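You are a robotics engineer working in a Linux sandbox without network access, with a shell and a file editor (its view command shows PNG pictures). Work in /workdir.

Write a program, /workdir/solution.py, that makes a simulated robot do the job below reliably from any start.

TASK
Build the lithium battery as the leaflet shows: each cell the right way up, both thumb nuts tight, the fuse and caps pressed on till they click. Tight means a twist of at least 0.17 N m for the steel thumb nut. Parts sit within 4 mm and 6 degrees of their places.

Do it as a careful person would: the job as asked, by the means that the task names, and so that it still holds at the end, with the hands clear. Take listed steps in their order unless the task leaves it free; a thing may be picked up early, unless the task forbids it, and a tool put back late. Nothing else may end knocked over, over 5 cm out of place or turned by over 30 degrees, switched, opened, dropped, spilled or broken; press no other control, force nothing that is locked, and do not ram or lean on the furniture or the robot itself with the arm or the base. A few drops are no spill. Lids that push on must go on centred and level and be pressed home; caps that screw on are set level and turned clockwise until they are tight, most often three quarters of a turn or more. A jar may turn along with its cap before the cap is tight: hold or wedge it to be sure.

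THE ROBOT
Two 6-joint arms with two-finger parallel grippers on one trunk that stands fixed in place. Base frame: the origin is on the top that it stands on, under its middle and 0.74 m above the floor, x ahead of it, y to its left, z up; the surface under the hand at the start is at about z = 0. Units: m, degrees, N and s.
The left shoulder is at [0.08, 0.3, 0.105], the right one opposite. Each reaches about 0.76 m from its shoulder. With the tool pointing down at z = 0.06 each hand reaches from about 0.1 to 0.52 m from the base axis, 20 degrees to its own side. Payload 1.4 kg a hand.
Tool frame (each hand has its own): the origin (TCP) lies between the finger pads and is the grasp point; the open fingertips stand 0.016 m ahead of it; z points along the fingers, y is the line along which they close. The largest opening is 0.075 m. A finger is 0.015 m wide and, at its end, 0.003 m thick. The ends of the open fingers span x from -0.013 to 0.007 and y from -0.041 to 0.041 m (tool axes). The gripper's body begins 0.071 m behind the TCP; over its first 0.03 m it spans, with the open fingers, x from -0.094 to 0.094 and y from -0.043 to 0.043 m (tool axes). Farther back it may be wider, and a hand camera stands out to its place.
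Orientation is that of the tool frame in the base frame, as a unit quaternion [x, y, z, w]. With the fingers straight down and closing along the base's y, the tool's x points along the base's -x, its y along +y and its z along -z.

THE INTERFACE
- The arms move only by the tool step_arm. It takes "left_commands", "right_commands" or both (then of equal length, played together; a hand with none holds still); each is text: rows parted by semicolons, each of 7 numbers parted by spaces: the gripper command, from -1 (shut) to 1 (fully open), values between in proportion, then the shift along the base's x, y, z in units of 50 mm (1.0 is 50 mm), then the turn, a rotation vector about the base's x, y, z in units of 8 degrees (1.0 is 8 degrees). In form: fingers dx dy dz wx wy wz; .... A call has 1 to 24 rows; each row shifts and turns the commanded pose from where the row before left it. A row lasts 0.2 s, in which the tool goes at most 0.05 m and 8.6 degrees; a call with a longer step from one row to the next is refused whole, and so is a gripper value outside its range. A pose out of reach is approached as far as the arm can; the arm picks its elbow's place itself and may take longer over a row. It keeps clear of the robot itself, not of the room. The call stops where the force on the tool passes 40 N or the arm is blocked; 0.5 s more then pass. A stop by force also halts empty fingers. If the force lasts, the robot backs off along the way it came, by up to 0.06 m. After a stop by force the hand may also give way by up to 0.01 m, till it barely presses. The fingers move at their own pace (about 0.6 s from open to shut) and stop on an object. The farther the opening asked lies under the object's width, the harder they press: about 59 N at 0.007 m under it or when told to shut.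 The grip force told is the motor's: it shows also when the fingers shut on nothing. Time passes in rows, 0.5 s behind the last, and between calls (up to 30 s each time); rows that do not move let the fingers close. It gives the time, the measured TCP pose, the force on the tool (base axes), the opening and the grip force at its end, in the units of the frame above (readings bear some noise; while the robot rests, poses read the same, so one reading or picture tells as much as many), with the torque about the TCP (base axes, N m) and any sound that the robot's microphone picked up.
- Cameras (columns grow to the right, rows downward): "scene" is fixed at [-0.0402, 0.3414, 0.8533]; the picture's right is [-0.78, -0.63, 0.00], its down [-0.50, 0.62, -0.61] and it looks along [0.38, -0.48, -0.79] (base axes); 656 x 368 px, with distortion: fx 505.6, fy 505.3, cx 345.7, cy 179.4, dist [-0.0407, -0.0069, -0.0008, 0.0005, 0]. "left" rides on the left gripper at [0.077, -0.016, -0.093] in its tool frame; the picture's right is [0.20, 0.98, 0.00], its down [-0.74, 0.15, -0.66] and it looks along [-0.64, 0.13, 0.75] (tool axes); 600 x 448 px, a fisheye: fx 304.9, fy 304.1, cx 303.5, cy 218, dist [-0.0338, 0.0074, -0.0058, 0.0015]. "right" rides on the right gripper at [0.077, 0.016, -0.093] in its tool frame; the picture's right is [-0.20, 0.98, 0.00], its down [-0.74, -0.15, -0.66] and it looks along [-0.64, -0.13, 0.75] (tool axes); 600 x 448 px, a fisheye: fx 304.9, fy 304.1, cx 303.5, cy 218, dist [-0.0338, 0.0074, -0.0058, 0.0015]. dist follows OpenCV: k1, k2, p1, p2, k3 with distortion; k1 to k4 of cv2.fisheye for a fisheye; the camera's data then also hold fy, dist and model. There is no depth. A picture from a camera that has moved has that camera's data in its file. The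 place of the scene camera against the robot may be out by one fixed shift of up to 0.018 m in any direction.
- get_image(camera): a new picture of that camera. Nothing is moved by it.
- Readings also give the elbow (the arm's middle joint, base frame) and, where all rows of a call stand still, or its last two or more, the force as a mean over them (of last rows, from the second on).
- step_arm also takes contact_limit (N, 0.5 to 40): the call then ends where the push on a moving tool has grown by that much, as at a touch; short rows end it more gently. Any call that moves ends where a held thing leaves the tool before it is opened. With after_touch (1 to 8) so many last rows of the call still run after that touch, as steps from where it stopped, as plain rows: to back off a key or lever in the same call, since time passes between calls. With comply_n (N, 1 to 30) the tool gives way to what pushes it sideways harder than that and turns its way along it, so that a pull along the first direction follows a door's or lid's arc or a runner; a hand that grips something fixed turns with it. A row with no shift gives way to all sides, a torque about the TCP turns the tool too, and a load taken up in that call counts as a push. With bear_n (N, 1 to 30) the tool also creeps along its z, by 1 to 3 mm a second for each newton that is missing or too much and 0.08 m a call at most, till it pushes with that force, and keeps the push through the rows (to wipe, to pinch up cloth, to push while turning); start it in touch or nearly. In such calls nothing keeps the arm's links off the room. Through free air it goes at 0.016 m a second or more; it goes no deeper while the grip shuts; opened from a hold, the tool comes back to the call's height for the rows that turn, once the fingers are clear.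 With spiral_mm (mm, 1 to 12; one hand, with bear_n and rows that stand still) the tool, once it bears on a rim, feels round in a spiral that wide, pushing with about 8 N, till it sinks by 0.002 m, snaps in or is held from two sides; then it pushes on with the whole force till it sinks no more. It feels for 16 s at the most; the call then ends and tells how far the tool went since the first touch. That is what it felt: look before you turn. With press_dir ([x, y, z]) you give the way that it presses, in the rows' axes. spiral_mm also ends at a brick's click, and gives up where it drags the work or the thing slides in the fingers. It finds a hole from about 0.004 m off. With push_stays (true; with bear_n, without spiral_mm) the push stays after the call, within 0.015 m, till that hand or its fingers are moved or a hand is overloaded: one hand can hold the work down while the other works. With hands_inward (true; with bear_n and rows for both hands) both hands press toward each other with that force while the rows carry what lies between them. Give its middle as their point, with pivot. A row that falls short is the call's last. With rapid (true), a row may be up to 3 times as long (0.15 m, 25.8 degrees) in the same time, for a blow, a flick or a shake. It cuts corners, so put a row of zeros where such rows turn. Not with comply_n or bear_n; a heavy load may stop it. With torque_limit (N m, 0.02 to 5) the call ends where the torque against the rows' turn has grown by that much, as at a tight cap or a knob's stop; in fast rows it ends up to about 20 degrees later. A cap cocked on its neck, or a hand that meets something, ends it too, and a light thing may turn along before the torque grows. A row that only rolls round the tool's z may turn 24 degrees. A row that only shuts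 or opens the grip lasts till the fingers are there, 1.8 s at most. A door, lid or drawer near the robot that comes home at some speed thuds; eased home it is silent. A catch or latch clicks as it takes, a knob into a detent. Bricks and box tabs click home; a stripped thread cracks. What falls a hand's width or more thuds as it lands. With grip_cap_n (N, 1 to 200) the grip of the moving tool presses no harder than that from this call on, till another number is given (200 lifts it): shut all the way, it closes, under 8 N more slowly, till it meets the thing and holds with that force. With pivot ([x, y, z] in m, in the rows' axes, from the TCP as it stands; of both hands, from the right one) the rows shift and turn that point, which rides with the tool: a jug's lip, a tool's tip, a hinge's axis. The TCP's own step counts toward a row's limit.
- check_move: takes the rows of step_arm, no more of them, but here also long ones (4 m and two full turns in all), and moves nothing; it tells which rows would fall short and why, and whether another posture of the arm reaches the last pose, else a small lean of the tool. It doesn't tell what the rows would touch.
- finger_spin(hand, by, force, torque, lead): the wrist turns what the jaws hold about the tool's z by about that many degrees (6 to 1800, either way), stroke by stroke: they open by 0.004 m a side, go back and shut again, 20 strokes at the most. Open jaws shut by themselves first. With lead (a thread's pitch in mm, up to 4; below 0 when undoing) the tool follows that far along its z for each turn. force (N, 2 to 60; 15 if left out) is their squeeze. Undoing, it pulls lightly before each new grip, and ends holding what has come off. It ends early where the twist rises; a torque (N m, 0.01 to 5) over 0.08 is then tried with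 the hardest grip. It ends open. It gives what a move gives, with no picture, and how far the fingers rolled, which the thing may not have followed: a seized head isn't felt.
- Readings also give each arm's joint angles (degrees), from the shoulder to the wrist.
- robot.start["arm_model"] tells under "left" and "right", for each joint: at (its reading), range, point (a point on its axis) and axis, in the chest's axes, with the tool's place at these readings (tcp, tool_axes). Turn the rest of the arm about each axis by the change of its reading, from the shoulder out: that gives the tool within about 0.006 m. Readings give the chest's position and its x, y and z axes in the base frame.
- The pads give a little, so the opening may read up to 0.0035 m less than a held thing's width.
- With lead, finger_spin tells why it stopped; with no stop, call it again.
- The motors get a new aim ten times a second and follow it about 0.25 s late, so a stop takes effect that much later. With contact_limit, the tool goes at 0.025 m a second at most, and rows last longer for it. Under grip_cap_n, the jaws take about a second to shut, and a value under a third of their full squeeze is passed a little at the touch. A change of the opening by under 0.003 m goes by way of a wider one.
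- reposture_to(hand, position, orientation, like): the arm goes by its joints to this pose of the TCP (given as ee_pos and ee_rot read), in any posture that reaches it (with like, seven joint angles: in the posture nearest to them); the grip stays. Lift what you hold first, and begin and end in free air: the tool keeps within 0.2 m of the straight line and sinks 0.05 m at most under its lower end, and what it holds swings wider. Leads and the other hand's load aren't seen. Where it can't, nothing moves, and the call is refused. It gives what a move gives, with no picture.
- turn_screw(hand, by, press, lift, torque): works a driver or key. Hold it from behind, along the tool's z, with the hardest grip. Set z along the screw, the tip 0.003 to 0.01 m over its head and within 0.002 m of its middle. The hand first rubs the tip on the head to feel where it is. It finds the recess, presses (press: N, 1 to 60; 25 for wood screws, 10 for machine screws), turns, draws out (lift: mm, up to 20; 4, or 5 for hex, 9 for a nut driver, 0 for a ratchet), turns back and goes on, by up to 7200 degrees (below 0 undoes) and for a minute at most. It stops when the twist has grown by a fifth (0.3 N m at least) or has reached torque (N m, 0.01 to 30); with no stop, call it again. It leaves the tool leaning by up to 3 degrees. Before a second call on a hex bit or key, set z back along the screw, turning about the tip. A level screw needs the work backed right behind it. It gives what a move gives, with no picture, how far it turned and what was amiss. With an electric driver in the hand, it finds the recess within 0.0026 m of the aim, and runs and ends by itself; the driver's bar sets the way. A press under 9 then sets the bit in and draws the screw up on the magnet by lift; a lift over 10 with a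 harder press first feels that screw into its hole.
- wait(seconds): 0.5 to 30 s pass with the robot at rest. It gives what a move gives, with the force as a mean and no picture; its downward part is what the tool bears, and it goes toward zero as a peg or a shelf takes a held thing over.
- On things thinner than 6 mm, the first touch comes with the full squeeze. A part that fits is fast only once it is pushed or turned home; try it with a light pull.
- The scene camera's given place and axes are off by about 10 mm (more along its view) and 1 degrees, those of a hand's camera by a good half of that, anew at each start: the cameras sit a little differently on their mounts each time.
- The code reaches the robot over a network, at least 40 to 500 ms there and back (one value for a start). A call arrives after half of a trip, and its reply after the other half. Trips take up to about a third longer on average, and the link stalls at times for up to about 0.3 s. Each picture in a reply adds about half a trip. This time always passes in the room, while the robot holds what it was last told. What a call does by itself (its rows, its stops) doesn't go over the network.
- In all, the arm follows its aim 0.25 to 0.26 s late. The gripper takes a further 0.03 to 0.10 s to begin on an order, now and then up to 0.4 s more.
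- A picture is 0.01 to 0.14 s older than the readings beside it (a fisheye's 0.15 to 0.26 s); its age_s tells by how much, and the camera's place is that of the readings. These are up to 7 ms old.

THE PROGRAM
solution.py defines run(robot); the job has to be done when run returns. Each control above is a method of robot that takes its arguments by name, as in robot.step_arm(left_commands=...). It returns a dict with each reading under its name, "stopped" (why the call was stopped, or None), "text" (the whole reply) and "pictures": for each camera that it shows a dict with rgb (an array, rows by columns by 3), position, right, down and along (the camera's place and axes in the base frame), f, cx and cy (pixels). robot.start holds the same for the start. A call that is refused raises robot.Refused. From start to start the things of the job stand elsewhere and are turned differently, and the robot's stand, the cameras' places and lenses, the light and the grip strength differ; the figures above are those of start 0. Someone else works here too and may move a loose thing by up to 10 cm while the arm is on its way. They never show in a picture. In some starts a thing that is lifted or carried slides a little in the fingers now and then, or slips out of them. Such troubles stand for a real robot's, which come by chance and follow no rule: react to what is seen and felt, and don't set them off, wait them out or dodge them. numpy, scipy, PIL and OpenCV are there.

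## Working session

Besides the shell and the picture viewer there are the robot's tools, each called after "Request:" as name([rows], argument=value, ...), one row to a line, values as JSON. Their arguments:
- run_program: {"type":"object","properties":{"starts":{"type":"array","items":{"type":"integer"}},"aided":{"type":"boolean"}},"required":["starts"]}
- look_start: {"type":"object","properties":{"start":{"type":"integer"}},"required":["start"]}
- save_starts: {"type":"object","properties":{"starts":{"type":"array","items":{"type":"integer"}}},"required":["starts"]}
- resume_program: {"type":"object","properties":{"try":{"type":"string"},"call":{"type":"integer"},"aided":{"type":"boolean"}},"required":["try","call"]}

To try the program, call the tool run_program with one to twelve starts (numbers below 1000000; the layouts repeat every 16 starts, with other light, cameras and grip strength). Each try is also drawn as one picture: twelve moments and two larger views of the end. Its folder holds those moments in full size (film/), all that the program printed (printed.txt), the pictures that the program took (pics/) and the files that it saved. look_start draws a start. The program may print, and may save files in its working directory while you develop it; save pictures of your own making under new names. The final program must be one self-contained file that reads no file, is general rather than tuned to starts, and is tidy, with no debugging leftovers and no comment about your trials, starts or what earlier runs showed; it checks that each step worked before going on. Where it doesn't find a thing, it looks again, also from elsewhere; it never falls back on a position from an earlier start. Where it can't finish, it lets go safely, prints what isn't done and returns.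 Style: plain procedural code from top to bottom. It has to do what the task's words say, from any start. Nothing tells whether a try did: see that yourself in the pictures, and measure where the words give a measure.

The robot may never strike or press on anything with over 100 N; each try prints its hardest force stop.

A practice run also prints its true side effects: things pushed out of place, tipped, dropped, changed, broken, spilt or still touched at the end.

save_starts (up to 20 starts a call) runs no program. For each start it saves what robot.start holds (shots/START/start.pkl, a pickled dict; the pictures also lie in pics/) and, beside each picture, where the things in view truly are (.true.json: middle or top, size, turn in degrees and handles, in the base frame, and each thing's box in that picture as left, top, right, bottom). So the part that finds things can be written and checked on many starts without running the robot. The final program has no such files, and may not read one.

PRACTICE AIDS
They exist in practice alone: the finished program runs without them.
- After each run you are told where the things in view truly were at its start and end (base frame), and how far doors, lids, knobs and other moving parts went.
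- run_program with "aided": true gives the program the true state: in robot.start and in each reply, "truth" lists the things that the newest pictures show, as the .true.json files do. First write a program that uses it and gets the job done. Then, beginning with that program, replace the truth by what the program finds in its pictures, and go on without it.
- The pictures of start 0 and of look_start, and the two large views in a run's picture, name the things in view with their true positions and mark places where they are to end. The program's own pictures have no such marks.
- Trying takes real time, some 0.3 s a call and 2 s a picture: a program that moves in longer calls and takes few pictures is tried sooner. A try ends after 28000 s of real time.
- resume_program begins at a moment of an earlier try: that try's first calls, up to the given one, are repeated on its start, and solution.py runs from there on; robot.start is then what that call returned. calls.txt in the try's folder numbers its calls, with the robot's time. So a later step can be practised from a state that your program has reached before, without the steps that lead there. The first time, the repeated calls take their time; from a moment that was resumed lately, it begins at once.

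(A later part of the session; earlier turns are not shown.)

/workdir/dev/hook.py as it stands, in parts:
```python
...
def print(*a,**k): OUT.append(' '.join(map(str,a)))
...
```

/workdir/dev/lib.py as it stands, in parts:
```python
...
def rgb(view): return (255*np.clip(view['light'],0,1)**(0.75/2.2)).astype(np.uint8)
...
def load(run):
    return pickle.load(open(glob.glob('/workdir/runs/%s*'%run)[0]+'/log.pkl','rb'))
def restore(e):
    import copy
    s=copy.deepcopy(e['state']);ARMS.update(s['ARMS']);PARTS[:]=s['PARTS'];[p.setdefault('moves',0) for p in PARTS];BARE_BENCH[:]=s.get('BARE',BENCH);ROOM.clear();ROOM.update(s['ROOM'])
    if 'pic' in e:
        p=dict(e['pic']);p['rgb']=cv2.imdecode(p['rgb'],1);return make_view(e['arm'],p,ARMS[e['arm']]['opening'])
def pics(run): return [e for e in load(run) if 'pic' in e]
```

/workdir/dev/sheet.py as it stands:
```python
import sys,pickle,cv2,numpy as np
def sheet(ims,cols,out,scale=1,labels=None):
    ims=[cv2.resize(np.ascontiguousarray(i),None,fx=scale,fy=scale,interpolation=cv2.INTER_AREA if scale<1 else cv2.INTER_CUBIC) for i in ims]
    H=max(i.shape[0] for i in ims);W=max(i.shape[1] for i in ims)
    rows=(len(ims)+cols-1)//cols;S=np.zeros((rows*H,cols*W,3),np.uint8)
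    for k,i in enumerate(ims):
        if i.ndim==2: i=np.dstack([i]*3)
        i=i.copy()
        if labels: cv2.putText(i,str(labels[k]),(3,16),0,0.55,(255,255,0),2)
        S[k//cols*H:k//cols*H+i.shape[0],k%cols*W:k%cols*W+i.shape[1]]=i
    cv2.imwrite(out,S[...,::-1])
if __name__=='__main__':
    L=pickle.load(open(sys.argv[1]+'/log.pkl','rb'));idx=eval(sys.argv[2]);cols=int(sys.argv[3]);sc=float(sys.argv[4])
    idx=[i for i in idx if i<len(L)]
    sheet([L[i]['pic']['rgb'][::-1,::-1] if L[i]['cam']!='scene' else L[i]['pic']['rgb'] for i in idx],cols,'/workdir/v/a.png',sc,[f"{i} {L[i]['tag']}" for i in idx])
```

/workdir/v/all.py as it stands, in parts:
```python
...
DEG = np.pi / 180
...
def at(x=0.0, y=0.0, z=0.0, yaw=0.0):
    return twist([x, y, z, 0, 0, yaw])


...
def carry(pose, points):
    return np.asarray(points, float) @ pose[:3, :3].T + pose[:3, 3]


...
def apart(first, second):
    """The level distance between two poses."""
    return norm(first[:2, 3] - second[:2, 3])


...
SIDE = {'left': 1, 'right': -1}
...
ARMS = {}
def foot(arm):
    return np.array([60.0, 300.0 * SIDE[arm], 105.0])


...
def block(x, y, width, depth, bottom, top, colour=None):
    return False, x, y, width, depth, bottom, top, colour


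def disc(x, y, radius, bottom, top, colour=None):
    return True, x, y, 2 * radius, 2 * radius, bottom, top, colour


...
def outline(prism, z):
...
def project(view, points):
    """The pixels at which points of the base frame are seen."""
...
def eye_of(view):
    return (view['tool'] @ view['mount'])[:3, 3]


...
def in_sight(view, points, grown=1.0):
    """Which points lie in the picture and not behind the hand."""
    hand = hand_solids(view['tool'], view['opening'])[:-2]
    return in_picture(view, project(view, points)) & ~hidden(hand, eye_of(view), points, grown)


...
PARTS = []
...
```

```bash
cd /workdir; export OMP_NUM_THREADS=1; R=041 RAW=1 CROP=0,600,0,448 python3 dev/multi.py 3 0.36 79:400,402,406,584,586,589 85:740,783,1134; grep -n "thud\|left the tool\|search\|pick \|free_hand" runs/041_start79/out.txt | cut -c1-140 | head -60
```

```text
4:  STOP@44 stopped in row 10 (right hand): the held thing left the tool; the commanded pose is now the measured one
5:  pick False minus cell right c0.84 tilt-0 w0.0  @44
6:  free_hand None @45
7:  search True @49
9:  pick True minus cell right c0.87 tilt-8 w30.8 [-1.3  0.1 -0.5 -0.1  0.3  0.2] @64
28:  pick True plus cell right c1.14 tilt10 w31.0 [-0.6  0.4 -2.1 -0.  -0.1 -0.2] @97
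46:  pick True minus cell right c1.04 tilt-0 w31.0 [-0.   0.3 -0.8 -0.1 -0.2 -0. ] @130
64:  TEXT@163 heard: thud
65:  pick True plus cell right c1.07 tilt-0 w9.7 [ 0.  -0.4 -0.7 -0.  -0.4 -0. ] @164
67:  STOP@165 stopped in row 1 (right hand): the held thing left the tool; the commanded pose is now the measured one
69:  free_hand None @169
70:  search True @171
72:  pick True plus cell right c1.09 tilt10 w31.2 [-0.7  0.  -1.8 -0.  -0.2 -0. ] @182
89:  pick True minus cell right c1.18 tilt-24 w30.8 [-0.8  0.1 -0.9 -0.  -0.1  0.1] @211
105:  pick True plus cell right c1.37 tilt-8 w30.9 [-0.9  0.3 -0.7 -0.1  0.1  0.3] @237
122:  pick True minus cell right c1.11 tilt-0 w31.0 [-0.4  0.1 -1.6  0.   0.1 -0. ] @270
138:  pick True plus cell right c1.27 tilt-0 w30.8 [ 0.4  0.2  1.  -0.1  0.3  0. ] @296
162:  pick True frame right c1.39 tilt-8 w11.6 [ 1.1  0.2 -0.3  0.5 -0.4  0.1] @334
178:  pick True wide link right c1.09 tilt-8 w15.0 [ 0.3 -0.1 -1.6  0.  -0.  -0.1] @364
196:  TEXT@397 heard: thud
197:  pick False red link right c1.08 tilt20 w0.0  @397
198:  STOP@398 stopped in row 1 (right hand): the held thing left the tool; the commanded pose is now the measured one
199:  free_hand None @398
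200:  search False @432
202:  pick True red cap right c0.99 tilt-16 w19.8 [ 1.7  0.1  0.4 -0.   0.3  0. ] @449
205:  pick False black link right c0.83 tilt-0 w26.4  @462
206:  free_hand None @463
207:  search False @494
209:  pick True black link right c1.25 tilt-8 w12.5 [ 0.3 -0.2  0.1  0.  -0.1  0.1] @508
212:  pick True black cap right c0.99 tilt-16 w19.8 [ 0.4  0.1  1.  -0.   0.1 -0. ] @533
215:  pick True fuse right c0.83 tilt-0 w16.2 [-0.1  0.5 -1.  -0.   0.   0.2] @554
218:  pick True nut right c0.83 tilt-0 w22.1 [-0.4  0.  -2.  -0.  -0.   0. ] @577
219:  STOP@578 stopped in row 22 (right hand): the held thing left the tool; the commanded pose is now the measured one
220:  TEXT@578 heard: thud
222:  free_hand None @582
223:  search False @623
224:  search False @656
226:  free_hand None @657
227:  free_hand None @658
```

View /workdir/v/a.png

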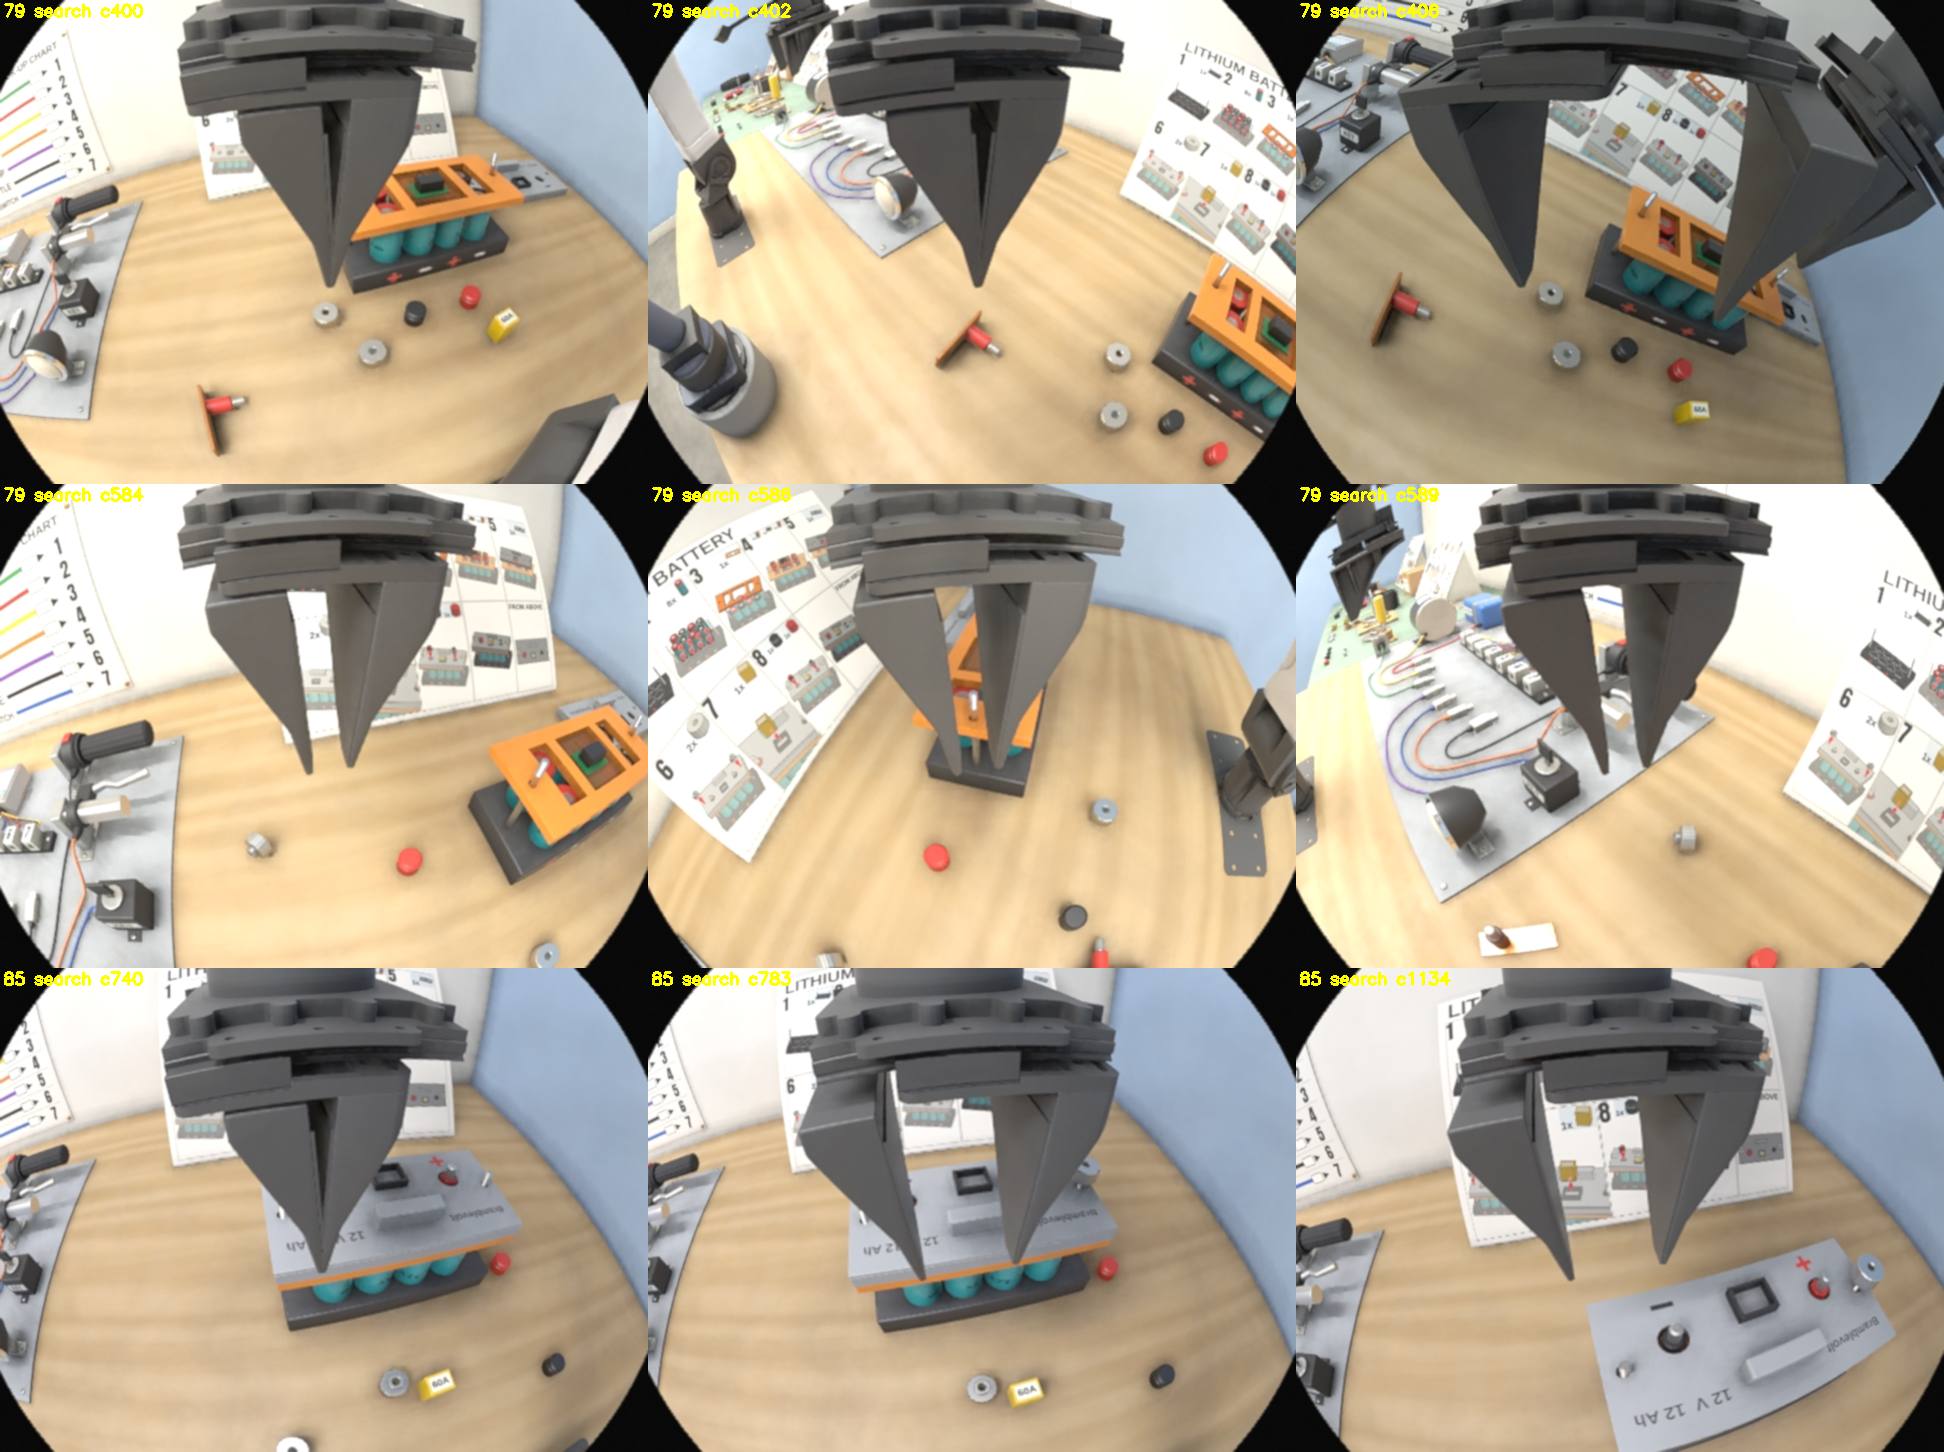

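```bash
cd /workdir; export OMP_NUM_THREADS=1; cat > dev/z1.py <<'EOF'
exec(open('/workdir/dev/lib.py').read())
ims=[];lab=[]
def crop(v,pt,r=36,s=6):
    u=project(v,np.array([pt]))[0].round().astype(int)
    im=cv2.copyMakeBorder(rgb(v),r,r,r,r,0)[u[1]:u[1]+2*r,u[0]:u[0]+2*r]
    return cv2.resize(im,None,fx=s,fy=s,interpolation=cv2.INTER_CUBIC)[::-1,::-1]
P=pics('041_start85')
for e in P:
    c=e['state']['calls']
    if 740<c<795 and e['tag'] in('reach_for','pick'):
        v=restore(e)
        ns=[p for p in PARTS if p['kind']=='nut' and p['seat'] is None]
        p=min(ns,key=lambda p:apart(p['pose'],v['tool']))
        pt=carry(v['tool']@p['in hand'] if e['tag']=='pick' else p['pose'],[0,0,10]);print(c,e['tag'],pt)
        ims.append(crop(v,pt,48,5));lab.append('%d'%c)
sheet(ims,4,'/workdir/v/a.png',1,lab)
EOF
python3 dev/z1.py
```

```text
742 reach_for [ 172.13 -137.22   10.  ]
744 reach_for [ 172.26 -134.93   10.  ]
746 reach_for [ 171.11 -134.12    9.97]
754 pick [ 168.89 -134.01  154.98]
778 reach_for [ 207.9  -221.2     9.98]
780 reach_for [ 206.86 -220.98   10.  ]
785 reach_for [ 208.95 -224.48    9.89]
787 reach_for [ 210.94 -225.04    9.99]
789 reach_for [ 212.42 -227.03    9.99]
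```

View /workdir/v/a.png

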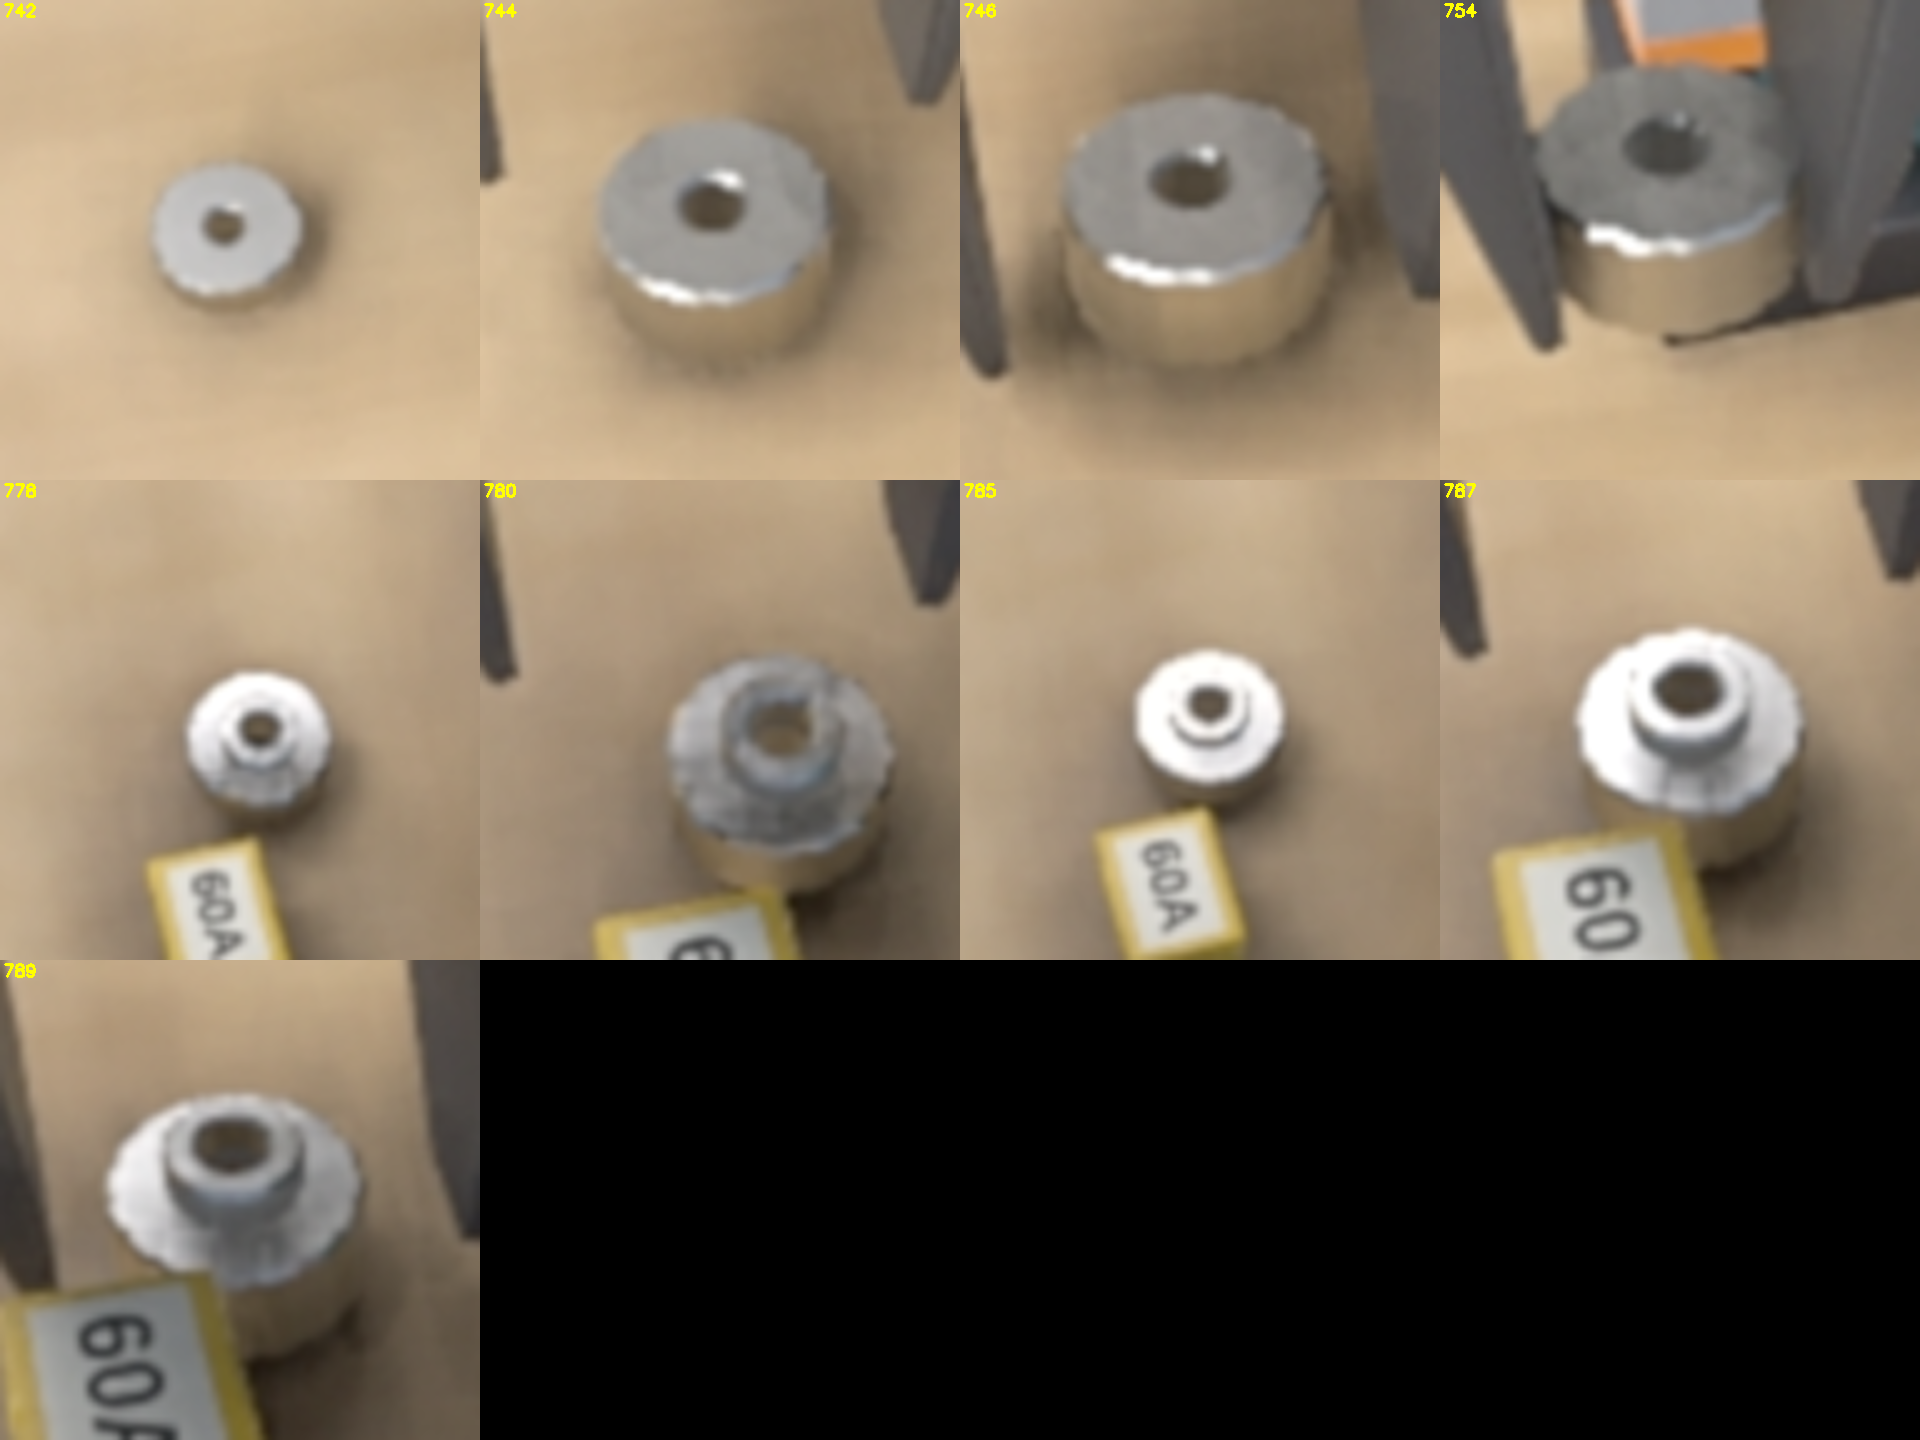

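```bash
cd /workdir; cat /tmp/pl.txt; python3 - <<'EOF'
import json,glob
f=sorted(glob.glob('/workdir/shots/*/pics/*scene*.true.json'))[0]
d=json.load(open(f))
T=d if isinstance(d,list) else d.get('things',d)
for t in T:
    s=json.dumps(t)
    if any(k in s for k in('fuse','cap','nut')): print(s[:300])
EOF
```

```text
L0 (wide link r0.9/-8) (red link l1.0/-8) st135 st240  t35
L1 (plus cell l1.2/0) st240 st142  t36
A nut could not be put in.
L2 (fuse r0.8/0) (wide link r0.8/0) (red cap r0.8/0) (black cap r0.8/0) (black cap r0.8/0) ['nuts', 'fuse', 'caps'] t37
L3 (plus cell l1.2/0) (frame r1.4/0) (red link l0.9/0) (cover r1.1/-16) st195 st239  t56
L4 (minus cell l1.1/0) st240 st157  t32
L5 (fuse r0.8/0) (plus cell l1.1/0) st232 st255  t33
L7 (red link l0.9/10) st240 st239  t25
L6 (minus cell l1.2/0) (frame r1.5/0) (red link l0.9/10) st225 st232  t62
L9 (fuse r0.8/0) st232 st232  t19
L10 st157 st239  t24
{"name": "steel thumb nut", "centre": [0.186, -0.068, 0.009], "size": [0.023, 0.024, 0.017], "yaw": -71.0, "tilt": 0, "foot_top_z": [0.0, 0.017], "box": [294, 260, 306, 272]}
{"name": "steel thumb nut", "centre": [0.256, -0.047, 0.009], "size": [0.023, 0.024, 0.017], "yaw": 10.0, "tilt": 0, "foot_top_z": [0.0, 0.017], "box": [294, 223, 305, 236]}
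```

```bash
cd /workdir; python3 - <<'EOF'
import json,glob
seen=set()
for f in sorted(glob.glob('/workdir/shots/*/pics/*.true.json')):
    d=json.load(open(f))
    T=d if isinstance(d,list) else d.get('things',d)
    for t in T:
        s=json.dumps(t)
        if t['name'] not in seen and any(k in s for k in('fuse','cap','link','cell')): seen.add(t['name']);print(s[:230])
EOF
python3 - <<'EOF'
import pickle,numpy as np
S=pickle.load(open('/workdir/v/states.pkl','rb'))
for p in S[2]['PARTS']: print(p['kind'],p['pose'][:2,3].round())
EOF
```

```text
{"name": "black cell holder", "centre": [0.354, -0.122, 0.057], "size": [0.196, 0.096, 0.113], "yaw": -92.0, "tilt": 0, "foot_top_z": [0.0, 0.113], "box": [-16, 29, 28, 107]}
{"name": "lithium cell", "centre": [0.26, 0.051, 0.035], "size": [0.032, 0.032, 0.07], "yaw": -43.0, "tilt": 0, "foot_top_z": [0.0, 0.07], "box": [47, -49, 64, -36]}
{"name": "orange cell frame", "centre": [0.226, -0.375, 0.005], "size": [0.196, 0.096, 0.009], "yaw": 7.0, "tilt": 0, "foot_top_z": [0.0, 0.009]}
{"name": "wide copper link", "centre": [0.465, -0.074, 0.009], "size": [0.058, 0.062, 0.017], "yaw": -1.0, "tilt": 0, "foot_top_z": [0.0, 0.017], "box": [-27, 98, 25, 175]}
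{"name": "red terminal link", "centre": [0.396, 0.134, 0.019], "size": [0.022, 0.062, 0.038], "yaw": 1.0, "tilt": 0, "foot_top_z": [0.0, 0.038], "box": [69, 54, 154, 116]}
{"name": "black terminal link", "centre": [0.454, -0.216, 0.019], "size": [0.022, 0.062, 0.038], "yaw": -86.0, "tilt": 0, "foot_top_z": [0.0, 0.038]}
holder [ 339. -321.]
frame [ 155. -521.]
cover [ 422. -564.]
minus cell [429. -49.]
plus cell [ 137. -190.]
minus cell [343. -14.]
plus cell [ 407. -133.]
minus cell [ 345. -104.]
plus cell [209. -20.]
minus cell [ 295. -163.]
plus cell [209. -98.]
wide link [ 444. -309.]
black link [ 449. -390.]
red link [ 322. -502.]
nut [ 233. -257.]
nut [ 167. -246.]
black cap [ 221. -412.]
red cap [ 206. -332.]
fuse [ 255. -328.]
```

```bash
cd /workdir; export OMP_NUM_THREADS=1; cat > dev/z2.py <<'EOF'
exec(open('/workdir/dev/lib.py').read())
ims=[];lab=[]
C=[]
for r in ('041_start79','041_start83','039_start67'):
  for e in pics(r):
    if e['tag'] not in('search','survey_view'): continue
    v=restore(e)
    for a in SIDE:
        f=foot(a);u=project(v,np.array([f]))[0]
        if in_sight(v,np.array([f,f+[0,0,60],f-[0,0,100]]),0).all(): C.append((norm(eye_of(v)-f),e,a,r))
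C.sort(key=lambda c:c[0])
for d,e,a,r in C[::max(1,len(C)//14)][:6]:
    v=restore(e);f=foot(a);s=4
    im=cv2.resize(rgb(v),None,fx=s,fy=s,interpolation=cv2.INTER_CUBIC)
    sw=ARMS[a]['joints'][0]
    P=carry(at(*f[:2],0,sw),np.vstack([outline(block(10,0,100,100,0,0),z)[:,:3] for z in(65,145)]+[outline(disc(0,0,42,0,0),z)[:,:3] for z in(0,)]))
    for u in (project(v,P)+.5)*s: cv2.circle(im,tuple(u.round().astype(int)),2,(0,255,0),-1)
    u=(project(v,np.array([f]))[0]*s).astype(int);R=400
    im=cv2.copyMakeBorder(im,R,R,R,R,0)[u[1]:u[1]+2*R,u[0]:u[0]+2*R]
    ims.append(im[::-1,::-1]);lab.append('%s sees %s sw%.0f d%.0f'%(e['arm'],a,sw/DEG,d))
print(len(C));sheet(ims,3,'/workdir/v/a.png',.8,lab)
EOF
python3 dev/z2.py
```

```text
8
```

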